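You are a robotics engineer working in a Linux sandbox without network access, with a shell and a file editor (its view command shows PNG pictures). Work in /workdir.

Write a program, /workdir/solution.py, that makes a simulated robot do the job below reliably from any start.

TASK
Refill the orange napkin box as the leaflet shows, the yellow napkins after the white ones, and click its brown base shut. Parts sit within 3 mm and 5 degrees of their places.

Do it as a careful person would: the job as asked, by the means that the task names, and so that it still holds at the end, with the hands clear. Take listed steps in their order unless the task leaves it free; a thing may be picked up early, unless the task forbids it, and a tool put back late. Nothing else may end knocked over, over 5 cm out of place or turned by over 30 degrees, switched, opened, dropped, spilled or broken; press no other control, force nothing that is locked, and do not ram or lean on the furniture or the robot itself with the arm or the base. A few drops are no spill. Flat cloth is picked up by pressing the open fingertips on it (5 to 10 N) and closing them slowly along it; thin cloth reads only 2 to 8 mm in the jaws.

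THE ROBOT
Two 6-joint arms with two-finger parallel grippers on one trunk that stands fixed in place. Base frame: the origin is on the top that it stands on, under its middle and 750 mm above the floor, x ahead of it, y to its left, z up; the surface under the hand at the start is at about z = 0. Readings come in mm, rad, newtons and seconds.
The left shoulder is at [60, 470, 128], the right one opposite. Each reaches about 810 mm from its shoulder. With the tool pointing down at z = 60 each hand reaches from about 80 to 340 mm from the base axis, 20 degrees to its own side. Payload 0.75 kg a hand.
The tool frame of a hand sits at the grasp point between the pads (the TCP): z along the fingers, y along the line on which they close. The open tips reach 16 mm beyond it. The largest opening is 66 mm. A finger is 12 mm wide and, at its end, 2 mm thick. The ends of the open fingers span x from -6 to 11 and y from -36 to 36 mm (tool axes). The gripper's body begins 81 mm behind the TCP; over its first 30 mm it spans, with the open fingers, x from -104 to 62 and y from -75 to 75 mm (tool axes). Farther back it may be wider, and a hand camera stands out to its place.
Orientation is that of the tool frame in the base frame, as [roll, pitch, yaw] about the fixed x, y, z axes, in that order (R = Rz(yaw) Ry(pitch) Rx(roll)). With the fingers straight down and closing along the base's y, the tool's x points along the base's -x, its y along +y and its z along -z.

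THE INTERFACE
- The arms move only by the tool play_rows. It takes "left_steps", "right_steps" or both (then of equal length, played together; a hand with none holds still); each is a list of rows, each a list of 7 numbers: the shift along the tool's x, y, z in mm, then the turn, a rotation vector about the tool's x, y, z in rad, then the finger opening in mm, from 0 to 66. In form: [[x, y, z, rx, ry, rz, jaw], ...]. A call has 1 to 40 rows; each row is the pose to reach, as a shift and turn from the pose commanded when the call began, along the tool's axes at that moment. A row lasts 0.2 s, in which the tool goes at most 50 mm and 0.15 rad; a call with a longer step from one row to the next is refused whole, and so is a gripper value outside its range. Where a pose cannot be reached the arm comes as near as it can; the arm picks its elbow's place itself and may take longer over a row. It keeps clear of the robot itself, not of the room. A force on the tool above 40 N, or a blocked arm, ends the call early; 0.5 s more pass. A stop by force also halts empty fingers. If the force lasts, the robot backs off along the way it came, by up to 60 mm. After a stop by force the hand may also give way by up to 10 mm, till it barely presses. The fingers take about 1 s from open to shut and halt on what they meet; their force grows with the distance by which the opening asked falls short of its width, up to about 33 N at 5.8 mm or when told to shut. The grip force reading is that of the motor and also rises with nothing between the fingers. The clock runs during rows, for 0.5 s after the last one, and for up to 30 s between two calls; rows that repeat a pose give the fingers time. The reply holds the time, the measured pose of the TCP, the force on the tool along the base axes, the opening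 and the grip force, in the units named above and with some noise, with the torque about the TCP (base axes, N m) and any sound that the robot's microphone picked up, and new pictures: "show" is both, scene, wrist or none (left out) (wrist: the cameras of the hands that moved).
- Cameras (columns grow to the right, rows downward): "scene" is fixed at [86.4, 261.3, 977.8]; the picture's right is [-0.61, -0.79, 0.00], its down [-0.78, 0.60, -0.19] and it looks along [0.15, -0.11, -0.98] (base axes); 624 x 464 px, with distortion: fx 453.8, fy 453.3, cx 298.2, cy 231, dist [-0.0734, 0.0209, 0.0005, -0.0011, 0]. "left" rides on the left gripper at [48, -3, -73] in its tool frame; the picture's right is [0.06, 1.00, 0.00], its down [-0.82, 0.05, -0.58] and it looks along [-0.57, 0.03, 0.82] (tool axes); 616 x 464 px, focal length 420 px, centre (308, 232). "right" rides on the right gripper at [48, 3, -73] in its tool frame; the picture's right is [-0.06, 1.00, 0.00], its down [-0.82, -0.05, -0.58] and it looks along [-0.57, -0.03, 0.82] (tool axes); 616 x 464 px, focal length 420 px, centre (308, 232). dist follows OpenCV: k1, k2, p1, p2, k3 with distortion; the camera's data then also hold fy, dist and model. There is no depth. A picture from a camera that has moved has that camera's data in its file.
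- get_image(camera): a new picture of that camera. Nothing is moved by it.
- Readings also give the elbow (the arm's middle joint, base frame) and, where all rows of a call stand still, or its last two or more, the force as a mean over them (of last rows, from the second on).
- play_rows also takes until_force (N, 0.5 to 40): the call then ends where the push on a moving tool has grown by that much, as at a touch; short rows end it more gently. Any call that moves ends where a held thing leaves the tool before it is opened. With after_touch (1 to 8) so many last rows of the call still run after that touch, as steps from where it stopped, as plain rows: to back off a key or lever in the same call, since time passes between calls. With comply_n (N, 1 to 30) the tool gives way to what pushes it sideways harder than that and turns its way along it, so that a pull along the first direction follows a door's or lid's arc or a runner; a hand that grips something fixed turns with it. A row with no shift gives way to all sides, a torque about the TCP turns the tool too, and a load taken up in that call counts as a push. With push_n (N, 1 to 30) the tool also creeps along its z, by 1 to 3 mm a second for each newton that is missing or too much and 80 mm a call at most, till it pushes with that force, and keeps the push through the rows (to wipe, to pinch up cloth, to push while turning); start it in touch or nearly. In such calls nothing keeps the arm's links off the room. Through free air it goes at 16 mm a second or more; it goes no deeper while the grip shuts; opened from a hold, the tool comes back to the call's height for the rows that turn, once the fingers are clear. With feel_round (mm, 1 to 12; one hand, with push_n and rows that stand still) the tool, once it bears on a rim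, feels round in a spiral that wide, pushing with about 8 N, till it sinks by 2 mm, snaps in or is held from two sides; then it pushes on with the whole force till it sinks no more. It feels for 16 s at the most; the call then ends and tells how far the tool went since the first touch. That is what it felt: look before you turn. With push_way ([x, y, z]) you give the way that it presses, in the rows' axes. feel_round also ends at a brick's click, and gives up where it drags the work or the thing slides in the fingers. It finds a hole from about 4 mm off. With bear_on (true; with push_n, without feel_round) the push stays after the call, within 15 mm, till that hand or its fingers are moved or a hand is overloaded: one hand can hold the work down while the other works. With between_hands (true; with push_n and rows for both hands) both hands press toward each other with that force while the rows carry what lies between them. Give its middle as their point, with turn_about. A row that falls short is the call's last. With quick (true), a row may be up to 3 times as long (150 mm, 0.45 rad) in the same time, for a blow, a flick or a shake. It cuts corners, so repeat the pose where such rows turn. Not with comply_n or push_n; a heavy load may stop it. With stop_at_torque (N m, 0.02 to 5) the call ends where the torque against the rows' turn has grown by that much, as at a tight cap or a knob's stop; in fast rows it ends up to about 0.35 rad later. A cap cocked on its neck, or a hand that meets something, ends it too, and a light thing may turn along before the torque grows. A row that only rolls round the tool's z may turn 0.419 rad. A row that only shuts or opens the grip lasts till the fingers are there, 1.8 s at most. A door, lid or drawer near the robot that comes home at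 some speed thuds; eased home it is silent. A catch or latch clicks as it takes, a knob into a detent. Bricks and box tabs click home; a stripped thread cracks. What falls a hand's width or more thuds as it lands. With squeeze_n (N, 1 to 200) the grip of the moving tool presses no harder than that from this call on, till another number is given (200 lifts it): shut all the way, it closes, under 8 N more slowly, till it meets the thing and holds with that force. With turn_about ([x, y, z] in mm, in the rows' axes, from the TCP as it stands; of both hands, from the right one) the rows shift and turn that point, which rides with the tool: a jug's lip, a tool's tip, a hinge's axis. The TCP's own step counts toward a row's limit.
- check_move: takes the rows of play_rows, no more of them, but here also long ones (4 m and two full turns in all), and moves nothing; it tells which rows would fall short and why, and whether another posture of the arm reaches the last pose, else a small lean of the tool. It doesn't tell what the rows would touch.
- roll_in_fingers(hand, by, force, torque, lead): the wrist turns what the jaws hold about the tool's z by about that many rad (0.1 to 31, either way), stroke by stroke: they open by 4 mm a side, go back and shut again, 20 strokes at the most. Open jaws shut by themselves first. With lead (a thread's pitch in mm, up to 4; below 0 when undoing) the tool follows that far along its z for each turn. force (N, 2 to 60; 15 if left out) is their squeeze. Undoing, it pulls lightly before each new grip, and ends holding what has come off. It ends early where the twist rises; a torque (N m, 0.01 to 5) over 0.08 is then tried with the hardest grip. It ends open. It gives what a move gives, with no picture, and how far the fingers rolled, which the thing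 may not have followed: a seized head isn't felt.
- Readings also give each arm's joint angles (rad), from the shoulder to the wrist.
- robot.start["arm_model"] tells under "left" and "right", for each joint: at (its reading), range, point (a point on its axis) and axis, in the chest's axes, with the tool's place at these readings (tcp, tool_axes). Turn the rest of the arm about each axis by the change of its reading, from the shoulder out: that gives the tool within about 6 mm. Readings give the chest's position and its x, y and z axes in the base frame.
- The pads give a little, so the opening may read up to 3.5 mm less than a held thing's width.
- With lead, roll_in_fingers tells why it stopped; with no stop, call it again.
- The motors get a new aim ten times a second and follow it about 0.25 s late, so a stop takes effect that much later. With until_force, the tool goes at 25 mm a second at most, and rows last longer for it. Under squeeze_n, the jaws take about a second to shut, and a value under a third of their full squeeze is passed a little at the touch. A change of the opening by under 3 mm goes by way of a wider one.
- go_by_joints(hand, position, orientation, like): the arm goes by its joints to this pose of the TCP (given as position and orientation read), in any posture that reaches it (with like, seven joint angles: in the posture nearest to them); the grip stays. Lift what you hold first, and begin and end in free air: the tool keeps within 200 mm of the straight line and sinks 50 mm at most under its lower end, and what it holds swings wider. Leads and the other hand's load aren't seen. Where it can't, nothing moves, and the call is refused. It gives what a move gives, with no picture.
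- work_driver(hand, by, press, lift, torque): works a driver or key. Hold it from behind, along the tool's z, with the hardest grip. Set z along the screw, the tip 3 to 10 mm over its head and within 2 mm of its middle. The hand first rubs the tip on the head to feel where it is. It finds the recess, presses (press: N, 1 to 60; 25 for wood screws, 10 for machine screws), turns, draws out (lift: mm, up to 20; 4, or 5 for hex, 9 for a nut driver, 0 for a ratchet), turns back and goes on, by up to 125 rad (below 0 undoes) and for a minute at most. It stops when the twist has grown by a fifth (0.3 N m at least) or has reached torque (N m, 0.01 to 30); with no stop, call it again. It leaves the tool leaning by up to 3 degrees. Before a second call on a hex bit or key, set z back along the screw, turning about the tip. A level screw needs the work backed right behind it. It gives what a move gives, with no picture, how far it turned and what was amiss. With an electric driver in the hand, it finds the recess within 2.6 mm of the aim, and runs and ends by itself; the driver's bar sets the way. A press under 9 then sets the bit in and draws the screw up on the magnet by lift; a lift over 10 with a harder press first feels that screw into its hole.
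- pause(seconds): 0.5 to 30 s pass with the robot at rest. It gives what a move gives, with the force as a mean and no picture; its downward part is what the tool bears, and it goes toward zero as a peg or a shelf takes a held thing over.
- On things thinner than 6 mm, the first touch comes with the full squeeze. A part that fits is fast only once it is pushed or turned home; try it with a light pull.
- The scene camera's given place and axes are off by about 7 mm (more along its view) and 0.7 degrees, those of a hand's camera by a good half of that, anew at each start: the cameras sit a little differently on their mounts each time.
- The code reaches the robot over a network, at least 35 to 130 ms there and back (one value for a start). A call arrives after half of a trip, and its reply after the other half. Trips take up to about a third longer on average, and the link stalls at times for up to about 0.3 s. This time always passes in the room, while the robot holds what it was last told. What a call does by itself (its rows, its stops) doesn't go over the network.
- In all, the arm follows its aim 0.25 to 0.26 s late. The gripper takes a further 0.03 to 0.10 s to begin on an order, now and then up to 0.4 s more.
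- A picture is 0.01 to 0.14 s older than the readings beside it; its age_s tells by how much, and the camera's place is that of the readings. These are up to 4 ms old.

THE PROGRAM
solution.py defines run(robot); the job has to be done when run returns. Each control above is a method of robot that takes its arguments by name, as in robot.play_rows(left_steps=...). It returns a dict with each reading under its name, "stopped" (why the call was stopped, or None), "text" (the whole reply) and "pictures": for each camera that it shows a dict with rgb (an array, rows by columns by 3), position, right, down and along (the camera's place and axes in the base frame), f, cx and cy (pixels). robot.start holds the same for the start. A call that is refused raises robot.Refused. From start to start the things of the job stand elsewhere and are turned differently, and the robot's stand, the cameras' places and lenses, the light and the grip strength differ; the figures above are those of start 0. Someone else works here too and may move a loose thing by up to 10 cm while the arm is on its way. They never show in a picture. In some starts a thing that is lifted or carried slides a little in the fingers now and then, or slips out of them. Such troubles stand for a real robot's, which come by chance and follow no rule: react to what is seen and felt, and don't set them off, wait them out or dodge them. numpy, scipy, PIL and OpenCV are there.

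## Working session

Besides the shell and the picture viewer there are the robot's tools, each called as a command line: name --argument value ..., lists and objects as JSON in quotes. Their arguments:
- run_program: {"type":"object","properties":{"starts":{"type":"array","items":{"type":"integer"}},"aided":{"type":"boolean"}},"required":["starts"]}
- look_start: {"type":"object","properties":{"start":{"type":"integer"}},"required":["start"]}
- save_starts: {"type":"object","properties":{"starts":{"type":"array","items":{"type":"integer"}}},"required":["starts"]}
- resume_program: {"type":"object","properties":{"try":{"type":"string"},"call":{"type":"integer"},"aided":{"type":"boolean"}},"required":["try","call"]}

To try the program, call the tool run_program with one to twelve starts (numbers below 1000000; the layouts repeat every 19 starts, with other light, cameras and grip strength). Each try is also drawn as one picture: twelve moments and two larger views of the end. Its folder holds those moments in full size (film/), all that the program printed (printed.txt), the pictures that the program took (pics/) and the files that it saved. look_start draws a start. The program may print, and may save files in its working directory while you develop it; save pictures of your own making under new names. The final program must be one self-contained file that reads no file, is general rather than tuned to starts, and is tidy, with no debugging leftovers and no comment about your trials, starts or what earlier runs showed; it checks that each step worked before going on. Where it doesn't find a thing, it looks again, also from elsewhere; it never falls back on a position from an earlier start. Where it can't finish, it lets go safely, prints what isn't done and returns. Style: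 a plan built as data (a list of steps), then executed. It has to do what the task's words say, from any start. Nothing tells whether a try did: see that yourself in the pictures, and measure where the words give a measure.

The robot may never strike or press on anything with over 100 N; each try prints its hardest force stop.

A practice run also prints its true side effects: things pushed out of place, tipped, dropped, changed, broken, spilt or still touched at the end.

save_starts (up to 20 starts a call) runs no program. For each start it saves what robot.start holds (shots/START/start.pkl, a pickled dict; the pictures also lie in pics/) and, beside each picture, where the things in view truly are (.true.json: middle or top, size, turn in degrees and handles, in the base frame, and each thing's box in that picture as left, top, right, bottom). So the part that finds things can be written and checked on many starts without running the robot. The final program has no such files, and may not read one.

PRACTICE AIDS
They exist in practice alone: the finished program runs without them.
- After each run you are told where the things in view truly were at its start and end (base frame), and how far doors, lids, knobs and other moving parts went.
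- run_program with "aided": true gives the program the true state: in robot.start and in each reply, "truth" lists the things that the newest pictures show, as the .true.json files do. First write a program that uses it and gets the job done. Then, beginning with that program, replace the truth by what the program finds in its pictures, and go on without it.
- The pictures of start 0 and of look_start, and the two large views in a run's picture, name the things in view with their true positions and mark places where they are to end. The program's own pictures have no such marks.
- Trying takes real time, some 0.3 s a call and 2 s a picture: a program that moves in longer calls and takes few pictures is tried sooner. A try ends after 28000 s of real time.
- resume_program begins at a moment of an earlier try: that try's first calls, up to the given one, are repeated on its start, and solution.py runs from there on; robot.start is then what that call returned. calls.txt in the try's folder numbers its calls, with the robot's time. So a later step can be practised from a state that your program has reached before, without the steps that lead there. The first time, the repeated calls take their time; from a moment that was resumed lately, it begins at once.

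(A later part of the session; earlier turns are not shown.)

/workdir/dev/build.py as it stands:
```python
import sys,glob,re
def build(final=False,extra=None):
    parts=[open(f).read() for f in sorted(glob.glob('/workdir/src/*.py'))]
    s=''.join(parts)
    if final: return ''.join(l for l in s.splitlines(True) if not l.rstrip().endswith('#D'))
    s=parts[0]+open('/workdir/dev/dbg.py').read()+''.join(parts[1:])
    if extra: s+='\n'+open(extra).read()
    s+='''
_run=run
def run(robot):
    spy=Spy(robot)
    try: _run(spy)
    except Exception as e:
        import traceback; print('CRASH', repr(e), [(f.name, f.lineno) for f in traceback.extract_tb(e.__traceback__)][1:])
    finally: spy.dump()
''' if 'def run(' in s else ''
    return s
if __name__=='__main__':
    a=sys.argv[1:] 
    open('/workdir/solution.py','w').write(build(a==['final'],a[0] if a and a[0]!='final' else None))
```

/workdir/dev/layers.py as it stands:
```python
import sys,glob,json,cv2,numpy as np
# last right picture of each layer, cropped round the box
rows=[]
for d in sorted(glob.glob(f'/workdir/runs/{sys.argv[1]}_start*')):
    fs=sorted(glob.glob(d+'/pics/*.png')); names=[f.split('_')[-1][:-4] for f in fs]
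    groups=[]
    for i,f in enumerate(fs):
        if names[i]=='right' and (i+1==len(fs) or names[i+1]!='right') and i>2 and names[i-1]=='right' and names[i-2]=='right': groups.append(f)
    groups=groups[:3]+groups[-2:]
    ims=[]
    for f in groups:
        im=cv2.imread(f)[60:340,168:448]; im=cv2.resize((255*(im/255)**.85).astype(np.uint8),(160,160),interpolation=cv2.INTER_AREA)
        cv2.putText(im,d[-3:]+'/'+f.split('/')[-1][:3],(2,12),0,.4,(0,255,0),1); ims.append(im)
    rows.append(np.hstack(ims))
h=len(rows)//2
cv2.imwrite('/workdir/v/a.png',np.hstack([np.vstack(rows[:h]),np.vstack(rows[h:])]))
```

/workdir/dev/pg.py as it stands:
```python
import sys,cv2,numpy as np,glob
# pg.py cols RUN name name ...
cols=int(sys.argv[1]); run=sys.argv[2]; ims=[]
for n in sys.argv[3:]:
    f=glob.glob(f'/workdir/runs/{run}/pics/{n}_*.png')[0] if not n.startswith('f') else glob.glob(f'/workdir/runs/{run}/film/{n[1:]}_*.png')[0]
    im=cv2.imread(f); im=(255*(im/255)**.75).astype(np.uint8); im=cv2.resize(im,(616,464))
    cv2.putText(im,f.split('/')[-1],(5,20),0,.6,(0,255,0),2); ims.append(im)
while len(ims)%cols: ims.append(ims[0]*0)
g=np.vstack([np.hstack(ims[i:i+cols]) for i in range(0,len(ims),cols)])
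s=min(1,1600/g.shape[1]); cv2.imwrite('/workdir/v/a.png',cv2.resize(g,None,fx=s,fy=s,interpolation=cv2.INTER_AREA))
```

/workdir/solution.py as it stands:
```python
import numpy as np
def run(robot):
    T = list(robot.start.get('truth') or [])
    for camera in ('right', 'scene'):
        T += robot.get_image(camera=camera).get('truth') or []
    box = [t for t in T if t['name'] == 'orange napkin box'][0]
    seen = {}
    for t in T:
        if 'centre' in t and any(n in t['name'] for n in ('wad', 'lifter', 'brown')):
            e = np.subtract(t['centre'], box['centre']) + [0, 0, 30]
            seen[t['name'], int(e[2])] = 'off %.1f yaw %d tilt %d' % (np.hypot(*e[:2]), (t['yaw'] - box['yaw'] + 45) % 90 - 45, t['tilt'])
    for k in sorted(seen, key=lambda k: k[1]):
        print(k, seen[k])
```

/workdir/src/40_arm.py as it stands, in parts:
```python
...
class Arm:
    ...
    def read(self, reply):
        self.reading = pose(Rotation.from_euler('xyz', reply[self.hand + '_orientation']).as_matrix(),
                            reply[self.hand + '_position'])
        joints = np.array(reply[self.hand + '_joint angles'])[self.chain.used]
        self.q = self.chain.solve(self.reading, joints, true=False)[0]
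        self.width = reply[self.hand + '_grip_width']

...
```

resume_program --try "034_start521" --call 185 --aided true

```text
start 521: the program ran to its end; ended at 329 s after 2 calls; force stops 0; side effects: none; picture: runs/037_start521/film.png
truly, at the start (base frame, mm): orange napkin box middle [227.0, -100.0, 30.0], turned 85.0 degrees; white napkin wad middle [242.0, 412.0, 61.0], turned -85.0 degrees; white napkin wad middle [246.0, 364.0, 61.0], turned -85.0 degrees; yellow napkin wad middle [250.0, 317.0, 61.0], turned -85.0 degrees; lifter plate middle [259.0, 196.0, 15.0], turned 74.0 degrees; brown snap base middle [270.0, 81.0, 36.0], turned -85.0 degrees; napkin box leaflet middle [481.0, 82.0, 133.0], turned -97.0 degrees; refill board middle [258.0, 223.0, 19.0], turned -85.0 degrees; standing paper napkin middle [299.0, -290.0, 90.0], its own corners [[298.0, -258.0, 40.0], [303.0, -322.0, 40.0], [305.0, -332.0, 138.0], [292.0, -248.0, 138.0]], 8% lying open; full napkin box middle [300.0, -290.0, 35.0], turned -82.0 degrees; full napkin box base middle [300.0, -290.0, 7.0], turned -82.0 degrees; salt shaker middle [520.0, -250.0, 44.0], turned -90.0 degrees; napkin box base middle [446.0, 456.0, 7.0], turned -98.0 degrees; pepper shaker middle [530.0, -320.0, 44.0], turned -90.0 degrees
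truly, at the end (base frame, mm): orange napkin box middle [230.0, -102.0, 30.0], turned 87.0 degrees; white napkin wad middle [231.0, -102.0, 23.0], turned -93.0 degrees; white napkin wad middle [231.0, -102.0, 9.0], turned -93.0 degrees; yellow napkin wad middle [230.0, -102.0, 37.0], turned -93.0 degrees; lifter plate middle [231.0, -101.0, 51.0], turned 86.0 degrees; brown snap base middle [230.0, -102.0, 58.0], turned -93.0 degrees; standing paper napkin middle [299.0, -290.0, 90.0], its own corners [[298.0, -258.0, 40.0], [303.0, -322.0, 40.0], [305.0, -332.0, 138.0], [292.0, -248.0, 138.0]], 8% lying open; full napkin box middle [300.0, -290.0, 35.0], turned -82.0 degrees; boxed napkin stack middle [300.0, -290.0, 22.0]; full napkin box base middle [300.0, -290.0, 7.0], turned -82.0 degrees; napkin box base middle [446.0, 456.0, 7.0], turned -98.0 degrees; refill board middle [258.0, 223.0, 19.0], turned -85.0 degrees; napkin wrapper middle [238.0, 688.0, 19.0]; napkin stack middle [235.0, 696.0, 17.0]; napkin box leaflet middle [481.0, 82.0, 133.0], turned -97.0 degrees; napkin box middle [597.0, 408.0, 30.0], turned -105.0 degrees
('white napkin wad', 9) off 1.0 yaw 0 tilt 0
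('white napkin wad', 23) off 1.0 yaw 0 tilt 0
('yellow napkin wad', 37) off 0.0 yaw 0 tilt 0
('lifter plate', 51) off 1.4 yaw -1 tilt 0
('brown snap base', 58) off 0.0 yaw 0 tilt 0
```

resume_program --try "034_start520" --call 175 --aided true

```text
start 520: the program ran to its end; ended at 310 s after 2 calls; force stops 0; side effects: none; picture: runs/038_start520/film.png
truly, at the start (base frame, mm): orange napkin box middle [260.0, -104.0, 30.0], turned 80.0 degrees; white napkin wad middle [262.0, 437.0, 61.0], turned -88.0 degrees; white napkin wad middle [264.0, 389.0, 61.0], turned -89.0 degrees; yellow napkin wad middle [266.0, 341.0, 61.0], turned -89.0 degrees; lifter plate middle [293.0, 250.0, 15.0], turned -123.0 degrees; brown snap base middle [276.0, 106.0, 36.0], turned -88.0 degrees; spray bottle middle [540.0, -610.0, 135.0], turned 110.0 degrees; napkin box base middle [448.0, 342.0, 7.0], turned -82.0 degrees; sponge middle [510.0, -460.0, 16.0]; refill board middle [270.0, 248.0, 19.0], turned -88.0 degrees; open paper napkin middle [290.0, -530.0, 1.0], its own corners [[193.0, -418.0, 0.0], [178.0, -627.0, 0.0], [387.0, -642.0, 0.0], [402.0, -433.0, 0.0]], 100% lying open; pepper shaker middle [530.0, -320.0, 44.0], turned -90.0 degrees; salt shaker middle [520.0, -250.0, 44.0], turned -90.0 degrees; napkin box middle [606.0, 338.0, 30.0], turned -89.0 degrees; napkin box leaflet middle [501.0, 39.0, 133.0], turned -89.0 degrees
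truly, at the end (base frame, mm): orange napkin box middle [262.0, -106.0, 30.0], turned 80.0 degrees; lifter plate middle [262.0, -105.0, 51.0], turned -100.0 degrees; brown snap base middle [262.0, -106.0, 58.0], turned -100.0 degrees; standing paper napkin middle [299.0, -290.0, 90.0], its own corners [[298.0, -258.0, 40.0], [303.0, -322.0, 40.0], [305.0, -332.0, 138.0], [292.0, -248.0, 138.0]], 8% lying open; full napkin box middle [300.0, -290.0, 35.0], turned -82.0 degrees; refill board middle [270.0, 248.0, 19.0], turned -88.0 degrees; salt shaker middle [520.0, -250.0, 44.0], turned -90.0 degrees; napkin box base middle [448.0, 342.0, 7.0], turned -82.0 degrees; pepper shaker middle [530.0, -320.0, 44.0], turned -90.0 degrees; napkin wrapper middle [238.0, 688.0, 19.0]; napkin stack middle [235.0, 696.0, 17.0]; open paper napkin middle [290.0, -530.0, 1.0], its own corners [[193.0, -418.0, 0.0], [178.0, -627.0, 0.0], [387.0, -642.0, 0.0], [402.0, -433.0, 0.0]], 100% lying open; napkin box leaflet middle [501.0, 39.0, 133.0], turned -89.0 degrees; sponge middle [510.0, -460.0, 16.0]; napkin box middle [606.0, 338.0, 30.0], turned -89.0 degrees
('white napkin wad', 9) off 1.0 yaw 0 tilt 0
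('white napkin wad', 23) off 1.0 yaw 0 tilt 0
('yellow napkin wad', 37) off 1.4 yaw 1 tilt 0
('lifter plate', 51) off 1.0 yaw 0 tilt 0
('brown snap base', 58) off 0.0 yaw 0 tilt 0
```

resume_program --try "034_start519" --call 190 --aided true

```text
start 519: the program ran to its end; ended at 347 s after 2 calls; force stops 0; side effects: none; picture: runs/039_start519/film.png
truly, at the start (base frame, mm): orange napkin box middle [270.0, -95.0, 30.0], turned 35.0 degrees; white napkin wad middle [334.0, 432.0, 61.0], turned -97.0 degrees; white napkin wad middle [329.0, 384.0, 61.0], turned -97.0 degrees; yellow napkin wad middle [324.0, 336.0, 61.0], turned -97.0 degrees; lifter plate middle [344.0, 216.0, 15.0], turned 10.0 degrees; brown snap base middle [301.0, 102.0, 36.0], turned -96.0 degrees; napkin box leaflet middle [530.0, 44.0, 133.0], turned -93.0 degrees; refill board middle [315.0, 243.0, 19.0], turned -96.0 degrees; standing paper napkin middle [349.0, -290.0, 90.0], its own corners [[348.0, -258.0, 40.0], [353.0, -322.0, 40.0], [355.0, -332.0, 138.0], [342.0, -248.0, 138.0]], 8% lying open; full napkin box middle [350.0, -290.0, 35.0], turned -82.0 degrees; full napkin box base middle [350.0, -290.0, 7.0], turned -82.0 degrees; napkin box base middle [501.0, 403.0, 7.0], turned -84.0 degrees; salt shaker middle [570.0, -250.0, 44.0], turned -90.0 degrees
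truly, at the end (base frame, mm): orange napkin box middle [273.0, -94.0, 30.0], turned 36.0 degrees; white napkin wad middle [274.0, -94.0, 23.0], turned -53.0 degrees; white napkin wad middle [272.0, -93.0, 9.0], turned -54.0 degrees; yellow napkin wad middle [272.0, -93.0, 37.0], turned -53.0 degrees; lifter plate middle [273.0, -96.0, 51.0], turned -53.0 degrees; brown snap base middle [273.0, -94.0, 58.0], turned -54.0 degrees; standing paper napkin middle [349.0, -290.0, 90.0], its own corners [[348.0, -258.0, 40.0], [353.0, -322.0, 40.0], [355.0, -332.0, 138.0], [342.0, -248.0, 138.0]], 8% lying open; full napkin box middle [350.0, -290.0, 35.0], turned -82.0 degrees; boxed napkin stack middle [350.0, -290.0, 22.0]; full napkin box base middle [350.0, -290.0, 7.0], turned -82.0 degrees; salt shaker middle [570.0, -250.0, 44.0], turned -90.0 degrees; pepper shaker middle [580.0, -320.0, 44.0], turned -90.0 degrees; napkin box leaflet middle [530.0, 44.0, 133.0], turned -93.0 degrees; refill board middle [315.0, 243.0, 19.0], turned -96.0 degrees; napkin wrapper middle [288.0, 688.0, 19.0]; napkin box base middle [501.0, 403.0, 7.0], turned -84.0 degrees
('white napkin wad', 9) off 1.4 yaw 0 tilt 180
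('white napkin wad', 23) off 1.0 yaw 1 tilt 180
('yellow napkin wad', 37) off 1.4 yaw 1 tilt 180
('lifter plate', 51) off 2.0 yaw 1 tilt 0
('brown snap base', 58) off 0.0 yaw 0 tilt 0
```

resume_program --try "034_start518" --call 184 --aided true

```text
start 518: the program ran to its end; ended at 338 s after 2 calls; force stops 0; side effects: none; picture: runs/040_start518/film.png
truly, at the start (base frame, mm): orange napkin box middle [261.0, -56.0, 30.0], turned -142.0 degrees; white napkin wad middle [252.0, 491.0, 61.0], turned -88.0 degrees; white napkin wad middle [253.0, 443.0, 61.0], turned -89.0 degrees; yellow napkin wad middle [256.0, 395.0, 61.0], turned -88.0 degrees; lifter plate middle [288.0, 303.0, 15.0], turned -53.0 degrees; brown snap base middle [268.0, 159.0, 36.0], turned -87.0 degrees; spray bottle middle [540.0, -560.0, 135.0], turned 110.0 degrees; sponge middle [510.0, -410.0, 16.0]; open paper napkin middle [290.0, -480.0, 1.0], its own corners [[193.0, -368.0, 0.0], [178.0, -577.0, 0.0], [387.0, -592.0, 0.0], [402.0, -383.0, 0.0]], 100% lying open; standing paper napkin middle [299.0, -240.0, 90.0], its own corners [[298.0, -208.0, 40.0], [303.0, -272.0, 40.0], [305.0, -282.0, 138.0], [292.0, -198.0, 138.0]], 8% lying open; pepper shaker middle [530.0, -270.0, 44.0], turned -90.0 degrees; full napkin box middle [300.0, -240.0, 35.0], turned -82.0 degrees; boxed napkin stack middle [300.0, -240.0, 22.0]; full napkin box base middle [300.0, -240.0, 7.0], turned -82.0 degrees; refill board middle [261.0, 301.0, 19.0], turned -87.0 degrees; salt shaker middle [520.0, -200.0, 44.0], turned -90.0 degrees
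truly, at the end (base frame, mm): orange napkin box middle [263.0, -54.0, 30.0], turned -142.0 degrees; lifter plate middle [263.0, -56.0, 51.0], turned -141.0 degrees; brown snap base middle [263.0, -54.0, 58.0], turned -52.0 degrees; standing paper napkin middle [299.0, -240.0, 90.0], its own corners [[298.0, -208.0, 40.0], [303.0, -272.0, 40.0], [305.0, -282.0, 138.0], [292.0, -198.0, 138.0]], 8% lying open; full napkin box middle [300.0, -240.0, 35.0], turned -82.0 degrees; boxed napkin stack middle [300.0, -240.0, 22.0]; full napkin box base middle [300.0, -240.0, 7.0], turned -82.0 degrees; pepper shaker middle [530.0, -270.0, 44.0], turned -90.0 degrees; refill board middle [261.0, 301.0, 19.0], turned -87.0 degrees; napkin box base middle [452.0, 464.0, 7.0], turned -84.0 degrees; napkin box leaflet middle [485.0, 121.0, 133.0], turned -90.0 degrees; sponge middle [510.0, -410.0, 16.0]; open paper napkin middle [290.0, -480.0, 1.0], its own corners [[193.0, -368.0, 0.0], [178.0, -577.0, 0.0], [387.0, -592.0, 0.0], [402.0, -383.0, 0.0]], 100% lying open; napkin wrapper middle [238.0, 738.0, 19.0]; napkin stack middle [235.0, 746.0, 17.0]; napkin box middle [610.0, 455.0, 30.0], turned -91.0 degrees
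('white napkin wad', 9) off 1.0 yaw 0 tilt 0
('white napkin wad', 23) off 1.4 yaw 0 tilt 0
('yellow napkin wad', 37) off 1.0 yaw 1 tilt 0
('lifter plate', 51) off 2.0 yaw 1 tilt 0
('brown snap base', 58) off 0.0 yaw 0 tilt 0
```

resume_program --try "034_start517" --call 196 --aided true

```text
start 517: the program ran to its end; ended at 347 s after 2 calls; force stops 0; side effects: none; picture: runs/041_start517/film.png
truly, at the start (base frame, mm): orange napkin box middle [264.0, -95.0, 30.0], turned -75.0 degrees; white napkin wad middle [249.0, 439.0, 61.0], turned -91.0 degrees; white napkin wad middle [250.0, 391.0, 61.0], turned -90.0 degrees; yellow napkin wad middle [252.0, 343.0, 61.0], turned -90.0 degrees; lifter plate middle [305.0, 248.0, 15.0], turned -47.0 degrees; brown snap base middle [261.0, 107.0, 36.0], turned -88.0 degrees; spray bottle middle [540.0, -610.0, 135.0], turned 110.0 degrees; standing paper napkin middle [299.0, -290.0, 90.0], its own corners [[298.0, -258.0, 40.0], [303.0, -322.0, 40.0], [305.0, -332.0, 138.0], [292.0, -248.0, 138.0]], 8% lying open; refill board middle [255.0, 249.0, 19.0], turned -88.0 degrees; sponge middle [510.0, -460.0, 16.0]; open paper napkin middle [290.0, -530.0, 1.0], its own corners [[193.0, -418.0, 0.0], [178.0, -627.0, 0.0], [387.0, -642.0, 0.0], [402.0, -433.0, 0.0]], 100% lying open; full napkin box middle [300.0, -290.0, 35.0], turned -82.0 degrees; pepper shaker middle [530.0, -320.0, 44.0], turned -90.0 degrees; boxed napkin stack middle [300.0, -290.0, 22.0]; full napkin box base middle [300.0, -290.0, 7.0], turned -82.0 degrees; napkin box leaflet middle [502.0, 41.0, 133.0], turned -89.0 degrees
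truly, at the end (base frame, mm): orange napkin box middle [267.0, -97.0, 30.0], turned -74.0 degrees; yellow napkin wad middle [267.0, -95.0, 37.0], turned -76.0 degrees; lifter plate middle [266.0, -96.0, 51.0], turned -165.0 degrees; brown snap base middle [267.0, -97.0, 58.0], turned -74.0 degrees; standing paper napkin middle [299.0, -290.0, 90.0], its own corners [[298.0, -258.0, 40.0], [303.0, -322.0, 40.0], [305.0, -332.0, 138.0], [292.0, -248.0, 138.0]], 8% lying open; full napkin box middle [300.0, -290.0, 35.0], turned -82.0 degrees; boxed napkin stack middle [300.0, -290.0, 22.0]; full napkin box base middle [300.0, -290.0, 7.0], turned -82.0 degrees; salt shaker middle [520.0, -250.0, 44.0], turned -90.0 degrees; pepper shaker middle [530.0, -320.0, 44.0], turned -90.0 degrees; refill board middle [255.0, 250.0, 19.0], turned -88.0 degrees; napkin box base middle [449.0, 432.0, 7.0], turned -111.0 degrees; napkin box leaflet middle [502.0, 41.0, 133.0], turned -89.0 degrees; napkin wrapper middle [238.0, 688.0, 19.0]; open paper napkin middle [290.0, -530.0, 1.0], its own corners [[193.0, -418.0, 0.0], [178.0, -627.0, 0.0], [387.0, -642.0, 0.0], [402.0, -433.0, 0.0]], 100% lying open; napkin box middle [587.0, 353.0, 30.0], turned -117.0 degrees
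('white napkin wad', 9) off 0.0 yaw 0 tilt 0
('white napkin wad', 23) off 1.4 yaw 0 tilt 0
('yellow napkin wad', 37) off 2.0 yaw -2 tilt 0
('lifter plate', 51) off 1.4 yaw -1 tilt 0
('brown snap base', 58) off 0.0 yaw 0 tilt 0
```

resume_program --try "034_start516" --call 233 --aided true

```text
start 516: the program ran to its end; ended at 445 s after 2 calls; force stops 0; side effects: none; picture: runs/042_start516/film.png
truly, at the start (base frame, mm): orange napkin box middle [221.0, -128.0, 30.0], turned -151.0 degrees; white napkin wad middle [310.0, 405.0, 61.0], turned -90.0 degrees; white napkin wad middle [310.0, 357.0, 61.0], turned -90.0 degrees; yellow napkin wad middle [310.0, 309.0, 61.0], turned -90.0 degrees; lifter plate middle [305.0, 192.0, 15.0], turned -179.0 degrees; brown snap base middle [310.0, 73.0, 36.0], turned -90.0 degrees; refill board middle [310.0, 215.0, 19.0], turned -90.0 degrees; napkin box leaflet middle [534.0, 53.0, 133.0], turned -92.0 degrees; full napkin box middle [350.0, -290.0, 35.0], turned -82.0 degrees; napkin box base middle [484.0, 462.0, 7.0], turned -103.0 degrees; full napkin box base middle [350.0, -290.0, 7.0], turned -82.0 degrees; napkin box middle [632.0, 404.0, 30.0], turned -109.0 degrees; salt shaker middle [570.0, -250.0, 44.0], turned -90.0 degrees
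truly, at the end (base frame, mm): orange napkin box middle [226.0, -129.0, 30.0], turned -151.0 degrees; white napkin wad middle [226.0, -130.0, 9.0], turned -61.0 degrees; white napkin wad middle [227.0, -128.0, 23.0], turned -61.0 degrees; yellow napkin wad middle [226.0, -129.0, 37.0], turned -61.0 degrees; lifter plate middle [225.0, -128.0, 51.0], turned 119.0 degrees; brown snap base middle [226.0, -129.0, 58.0], turned -61.0 degrees; standing paper napkin middle [349.0, -290.0, 90.0], its own corners [[348.0, -258.0, 40.0], [353.0, -322.0, 40.0], [355.0, -332.0, 138.0], [342.0, -248.0, 138.0]], 8% lying open; full napkin box middle [350.0, -290.0, 35.0], turned -82.0 degrees; boxed napkin stack middle [350.0, -290.0, 22.0]; full napkin box base middle [350.0, -290.0, 7.0], turned -82.0 degrees; salt shaker middle [570.0, -250.0, 44.0], turned -90.0 degrees; pepper shaker middle [580.0, -320.0, 44.0], turned -90.0 degrees; refill board middle [310.0, 215.0, 19.0], turned -90.0 degrees; napkin box base middle [484.0, 462.0, 7.0], turned -103.0 degrees; open paper napkin middle [340.0, -530.0, 1.0], its own corners [[243.0, -418.0, 0.0], [228.0, -627.0, 0.0], [437.0, -642.0, 0.0], [452.0, -433.0, 0.0]], 100% lying open; napkin wrapper middle [288.0, 688.0, 19.0]
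('white napkin wad', 9) off 1.0 yaw 0 tilt 0
('white napkin wad', 23) off 1.4 yaw 0 tilt 0
('yellow napkin wad', 37) off 0.0 yaw 0 tilt 0
('lifter plate', 51) off 1.4 yaw 0 tilt 0
('brown snap base', 58) off 0.0 yaw 0 tilt 0
```

resume_program --try "034_start515" --call 192 --aided true

```text
start 515: the program ran to its end; ended at 348 s after 2 calls; force stops 0; side effects: none; picture: runs/043_start515/film.png
truly, at the start (base frame, mm): orange napkin box middle [208.0, -71.0, 30.0], turned -144.0 degrees; white napkin wad middle [261.0, 454.0, 61.0], turned -89.0 degrees; white napkin wad middle [260.0, 407.0, 61.0], turned -89.0 degrees; yellow napkin wad middle [260.0, 359.0, 61.0], turned -89.0 degrees; lifter plate middle [240.0, 270.0, 15.0], turned -68.0 degrees; brown snap base middle [260.0, 123.0, 36.0], turned -90.0 degrees; spray bottle middle [540.0, -560.0, 135.0], turned 110.0 degrees; sponge middle [510.0, -410.0, 16.0]; napkin box base middle [431.0, 471.0, 7.0], turned -95.0 degrees; open paper napkin middle [290.0, -480.0, 1.0], its own corners [[193.0, -368.0, 0.0], [178.0, -577.0, 0.0], [387.0, -592.0, 0.0], [402.0, -383.0, 0.0]], 100% lying open; standing paper napkin middle [299.0, -240.0, 90.0], its own corners [[298.0, -208.0, 40.0], [303.0, -272.0, 40.0], [305.0, -282.0, 138.0], [292.0, -198.0, 138.0]], 8% lying open; pepper shaker middle [530.0, -270.0, 44.0], turned -90.0 degrees; full napkin box middle [300.0, -240.0, 35.0], turned -82.0 degrees; boxed napkin stack middle [300.0, -240.0, 22.0]; refill board middle [260.0, 265.0, 19.0], turned -90.0 degrees; full napkin box base middle [300.0, -240.0, 7.0], turned -82.0 degrees
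truly, at the end (base frame, mm): orange napkin box middle [208.0, -73.0, 30.0], turned -144.0 degrees; white napkin wad middle [208.0, -72.0, 23.0], turned -144.0 degrees; white napkin wad middle [209.0, -72.0, 9.0], turned -144.0 degrees; brown snap base middle [207.0, -73.0, 60.0], turned -54.0 degrees; standing paper napkin middle [299.0, -240.0, 90.0], its own corners [[298.0, -208.0, 40.0], [303.0, -272.0, 40.0], [305.0, -282.0, 138.0], [292.0, -198.0, 138.0]], 8% lying open; full napkin box middle [300.0, -240.0, 35.0], turned -82.0 degrees; boxed napkin stack middle [300.0, -240.0, 22.0]; full napkin box base middle [300.0, -240.0, 7.0], turned -82.0 degrees; salt shaker middle [520.0, -200.0, 44.0], turned -90.0 degrees; pepper shaker middle [530.0, -270.0, 44.0], turned -90.0 degrees; refill board middle [260.0, 265.0, 19.0], turned -90.0 degrees; napkin box base middle [431.0, 471.0, 7.0], turned -95.0 degrees; napkin box leaflet middle [474.0, 72.0, 133.0], turned -87.0 degrees; open paper napkin middle [290.0, -480.0, 1.0], its own corners [[193.0, -368.0, 0.0], [178.0, -577.0, 0.0], [387.0, -592.0, 0.0], [402.0, -383.0, 0.0]], 100% lying open; sponge middle [510.0, -410.0, 16.0]; napkin wrapper middle [238.0, 738.0, 19.0]
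('white napkin wad', 9) off 1.4 yaw 0 tilt 0
('white napkin wad', 23) off 1.0 yaw 0 tilt 0
('yellow napkin wad', 37) off 1.0 yaw -2 tilt 0
('lifter plate', 51) off 1.0 yaw -1 tilt 0
('brown snap base', 60) off 1.0 yaw 0 tilt 0
```

resume_program --try "034_start514" --call 205 --aided true

```text
start 514: the program ran to its end; ended at 389 s after 2 calls; force stops 0; side effects: none; picture: runs/044_start514/film.png
truly, at the start (base frame, mm): orange napkin box middle [273.0, -48.0, 30.0], turned -103.0 degrees; white napkin wad middle [271.0, 496.0, 61.0], turned -94.0 degrees; white napkin wad middle [269.0, 448.0, 61.0], turned -94.0 degrees; yellow napkin wad middle [265.0, 400.0, 61.0], turned -94.0 degrees; lifter plate middle [290.0, 279.0, 15.0], turned 156.0 degrees; brown snap base middle [252.0, 165.0, 36.0], turned -93.0 degrees; spray bottle middle [540.0, -560.0, 135.0], turned 110.0 degrees; sponge middle [510.0, -410.0, 16.0]; open paper napkin middle [290.0, -480.0, 1.0], its own corners [[193.0, -368.0, 0.0], [178.0, -577.0, 0.0], [387.0, -592.0, 0.0], [402.0, -383.0, 0.0]], 100% lying open; standing paper napkin middle [299.0, -240.0, 90.0], its own corners [[298.0, -208.0, 40.0], [303.0, -272.0, 40.0], [305.0, -282.0, 138.0], [292.0, -198.0, 138.0]], 8% lying open; pepper shaker middle [530.0, -270.0, 44.0], turned -90.0 degrees; full napkin box middle [300.0, -240.0, 35.0], turned -82.0 degrees; boxed napkin stack middle [300.0, -240.0, 22.0]; full napkin box base middle [300.0, -240.0, 7.0], turned -82.0 degrees; salt shaker middle [520.0, -200.0, 44.0], turned -90.0 degrees; refill board middle [260.0, 306.0, 19.0], turned -93.0 degrees
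truly, at the end (base frame, mm): orange napkin box middle [275.0, -50.0, 30.0], turned -102.0 degrees; white napkin wad middle [275.0, -48.0, 23.0], turned -102.0 degrees; white napkin wad middle [276.0, -49.0, 9.0], turned -100.0 degrees; yellow napkin wad middle [275.0, -50.0, 37.0], turned -102.0 degrees; lifter plate middle [275.0, -51.0, 51.0], turned 168.0 degrees; brown snap base middle [275.0, -50.0, 58.0], turned -102.0 degrees; standing paper napkin middle [299.0, -240.0, 90.0], its own corners [[298.0, -208.0, 40.0], [303.0, -272.0, 40.0], [305.0, -282.0, 138.0], [292.0, -198.0, 138.0]], 8% lying open; full napkin box middle [300.0, -240.0, 35.0], turned -82.0 degrees; full napkin box base middle [300.0, -240.0, 7.0], turned -82.0 degrees; refill board middle [260.0, 306.0, 19.0], turned -93.0 degrees; salt shaker middle [520.0, -200.0, 44.0], turned -90.0 degrees; napkin box base middle [442.0, 490.0, 7.0], turned -98.0 degrees; pepper shaker middle [530.0, -270.0, 44.0], turned -90.0 degrees; open paper napkin middle [290.0, -480.0, 1.0], its own corners [[193.0, -368.0, 0.0], [178.0, -577.0, 0.0], [387.0, -592.0, 0.0], [402.0, -383.0, 0.0]], 100% lying open; napkin box leaflet middle [499.0, 109.0, 133.0], turned -94.0 degrees; napkin wrapper middle [238.0, 738.0, 19.0]
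('white napkin wad', 9) off 1.4 yaw 2 tilt 0
('white napkin wad', 23) off 2.0 yaw 0 tilt 0
('yellow napkin wad', 37) off 0.0 yaw 0 tilt 0
('lifter plate', 51) off 1.0 yaw 0 tilt 0
('brown snap base', 58) off 0.0 yaw 0 tilt 0
```

```bash
cd /workdir; python3 dev/build.py final; cmp solution.py final_032.py && cmp solution.py runs/034_start524/solution.py && echo "final restored, same as the file that was tried"; for s in 514 515 517; do echo "--- $s"; tail -16 runs/034_start$s/calls.txt; done; echo; ls runs/043_start515 runs/043_start515/pics; cat runs/043_start515/calls.txt | tail -5; cat runs/034_start515/printed.txt
```

```text
final restored, same as the file that was tried
--- 514
194 364.5 s play_rows
195 364.7 s get_image
196 368.4 s play_rows
197 371.0 s play_rows
198 373.3 s play_rows
199 375.6 s play_rows
200 378.2 s play_rows
201 380.1 s play_rows
202 381.8 s play_rows
203 384.4 s play_rows
204 388.2 s play_rows
205 388.4 s get_image
206 389.6 s go_by_joints
207 391.8 s play_rows
208 393.7 s go_by_joints
209 396.0 s play_rows
--- 515
181 322.8 s play_rows
182 325.8 s go_by_joints
183 328.0 s play_rows
184 331.4 s play_rows
185 334.2 s play_rows
186 336.4 s play_rows
187 338.3 s play_rows
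188 339.9 s play_rows
189 341.2 s play_rows
190 343.8 s play_rows
191 347.6 s play_rows
192 347.6 s get_image
193 348.7 s go_by_joints
194 351.0 s play_rows
195 353.1 s go_by_joints
196 355.5 s play_rows
--- 517
185 321.5 s get_image
186 324.1 s play_rows
187 326.9 s go_by_joints
188 329.0 s play_rows
189 332.4 s play_rows
190 335.0 s play_rows
191 336.9 s play_rows
192 338.7 s play_rows
193 340.0 s play_rows
194 342.6 s play_rows
195 346.4 s play_rows
196 346.4 s get_image
197 347.5 s go_by_joints
198 349.6 s play_rows
199 351.5 s go_by_joints
200 353.6 s play_rows

runs/043_start515:
calls.txt
film
film.png
pics
printed.txt
solution.py

runs/043_start515/pics:
229_right.json
229_right.png
230_right.json
230_right.png
231_scene.json
231_scene.png
190 343.8 s play_rows
191 347.5 s play_rows
192 347.6 s get_image
193 347.6 s get_image
194 347.7 s get_image
The box is refilled and its base is shut.
```

```bash
cd /workdir; python3 - <<'E'
import glob,re
# presses before the snap in the runs with a debug log
from collections import Counter
c=Counter()
for f in sorted(glob.glob('runs/02[4-9]_*/dbg.txt')+glob.glob('runs/03[13]_*/dbg.txt')):
    L=open(f).read().split('\n')
    idx=[i for i,l in enumerate(L) if 'STEP click' in l]
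    if not idx: continue
    T=L[idx[0]:]
    p=[l for l in T if '  press' in l]
    s=[i for i,l in enumerate(T) if 'snap' in l and 'truth' not in l and 'TROUBLE' not in l]
    first=sum('  press' in l for l in T[:s[0]]) if s else None
    c[(len(idx),len(p),first)]+=1
print('(click attempts, presses, presses finished before the snap was heard): count'); print(c)
E
grep -n -A22 "STEP click" runs/031_start423/dbg.txt | cut -c1-170
```

```text
(click attempts, presses, presses finished before the snap was heard): count
Counter({(1, 2, 1): 45, (1, 3, 2): 9, (1, 2, 0): 3})
242:[190] STEP click the base shut
243-[190] go left 0.0 [ 11. -32. 113.   2. 100.   9.]
244-[192]   swing left [ 11. -32. 113.   1.  99.   9.] [ 1.7 -1.5  0.4 -1.1 -3.9 -4.2] 364.9
245-[193]   settled left [0.9 0.3 1.1] [-0.2 -0.2 -0.1]
246-[194]   moved right [-0.1 -0.6 -1.4] [-0.1  0.  -0. ]
247-[195]   settled right [-0.2  1.9  0.3] [0.2 0.1 0.1]
248-[196]   moved right [0.5 1.6 4.7] [ 0.5 -0.4 -0. ]
249-[197]   press 16 [3.7, 6.3, 15.5] [0.2 1.3 1.7] [ 0.5 -0.5 -0. ]
250-[198]    TEXT ['heard: snap']
251-[198]   press 23 [3.7, 7.1, 20.2] [-0.   0.6  1.2] [ 0.7 -0.7 -0.1]
252-[199]   moved right [ 0.9 -0.4 -2.5] [-0.1  0.  -0.3]
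253-[200]   settled right [ 0.5  0.3 -4.9] [-0.5  0.4 -0.1]
254-[201] MEASURE 0.98 0.86 185.0 [-0.5  0.  -0.5] [-0.3 -0.   0.1] box moved [-0.7 -0.7  0.3] [0.2 0.1 0. ]
255-[201]    truth white napkin wad rel [0. 1. 9.] yaw 0.0 tilt 0 box [263.0, -55.0, 30.0] -142.0
256-[201]    truth white napkin wad rel [ 0.  0. 23.] yaw 0.0 tilt 0 box [263.0, -55.0, 30.0] -142.0
257-[201]    truth yellow napkin wad rel [ 1.  0. 37.] yaw 0.0 tilt 0 box [263.0, -55.0, 30.0] -142.0
258-[201]    truth lifter plate rel [ 1. -1. 51.] yaw 0.0 tilt 0 box [263.0, -55.0, 30.0] -142.0
259-[201]    truth brown snap base rel [ 0.  0. 58.] yaw 0.0 tilt 0 box [263.0, -55.0, 30.0] -142.0
260-[201] STEP move the hands clear
261-[201] go left 0.0 [ 11. -32. 113.   2. 100.   9.]
262-[202]   swing left [ 11. -32. 113.   1.  99.   9.] [ 1.3 -2.  -1.  -1.2 -3.1 -1.6] 387.1
263-[203]   settled left [ 1.  -0.2 -0.5] [-0.1  0.1 -0.1]
264-[203] go right 0.0 [ 12. -33. 114.   0.  98.  16.]
```

```bash
cd /workdir; python3 dev/layers.py 032; cp v/a.png v/layers032.png; L=$(ls runs/034_start516/pics/*_left.png | xargs -n1 basename | cut -c1-3 | tail -6 | head -4 | tr '\n' ' '); echo $L; python3 dev/pg.py 2 034_start516 $L; grep -n -i "#" solution.py | grep -i -E "start [0-9]|trial|tried|run [0-9]|debug|todo" ; grep -n -E "open\(|pickle|truth|import " solution.py
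```

```text
156 183 186 193
6:from contextlib import suppress
7:from functools import partial
8:from itertools import product
10:import cv2
11:import numpy as np
12:from scipy.spatial.transform import Rotation
```

View /workdir/v/layers032.png

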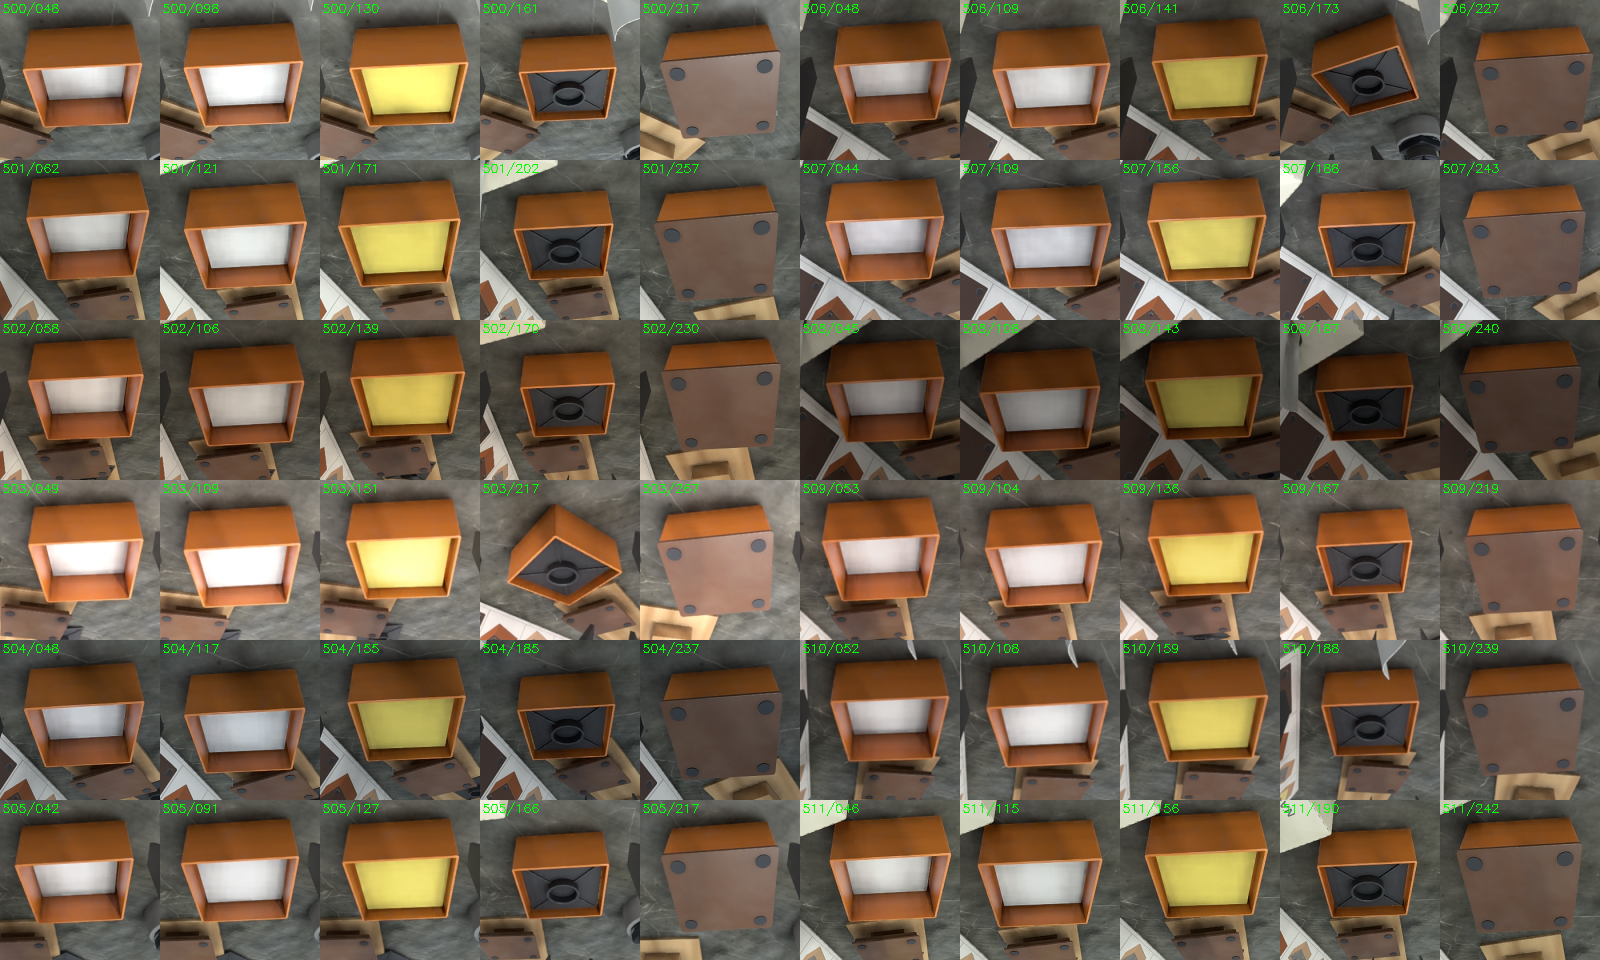

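View /workdir/v/a.png

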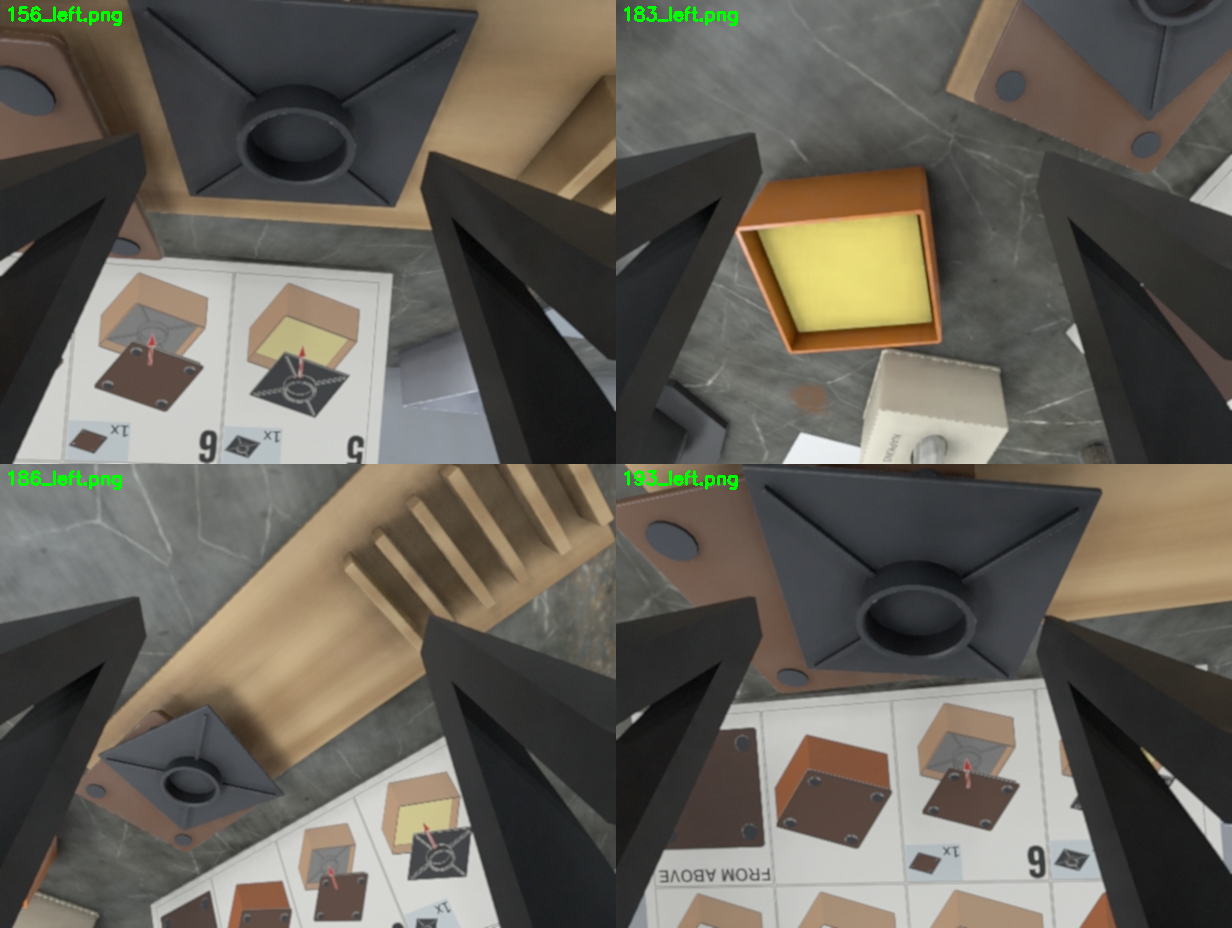

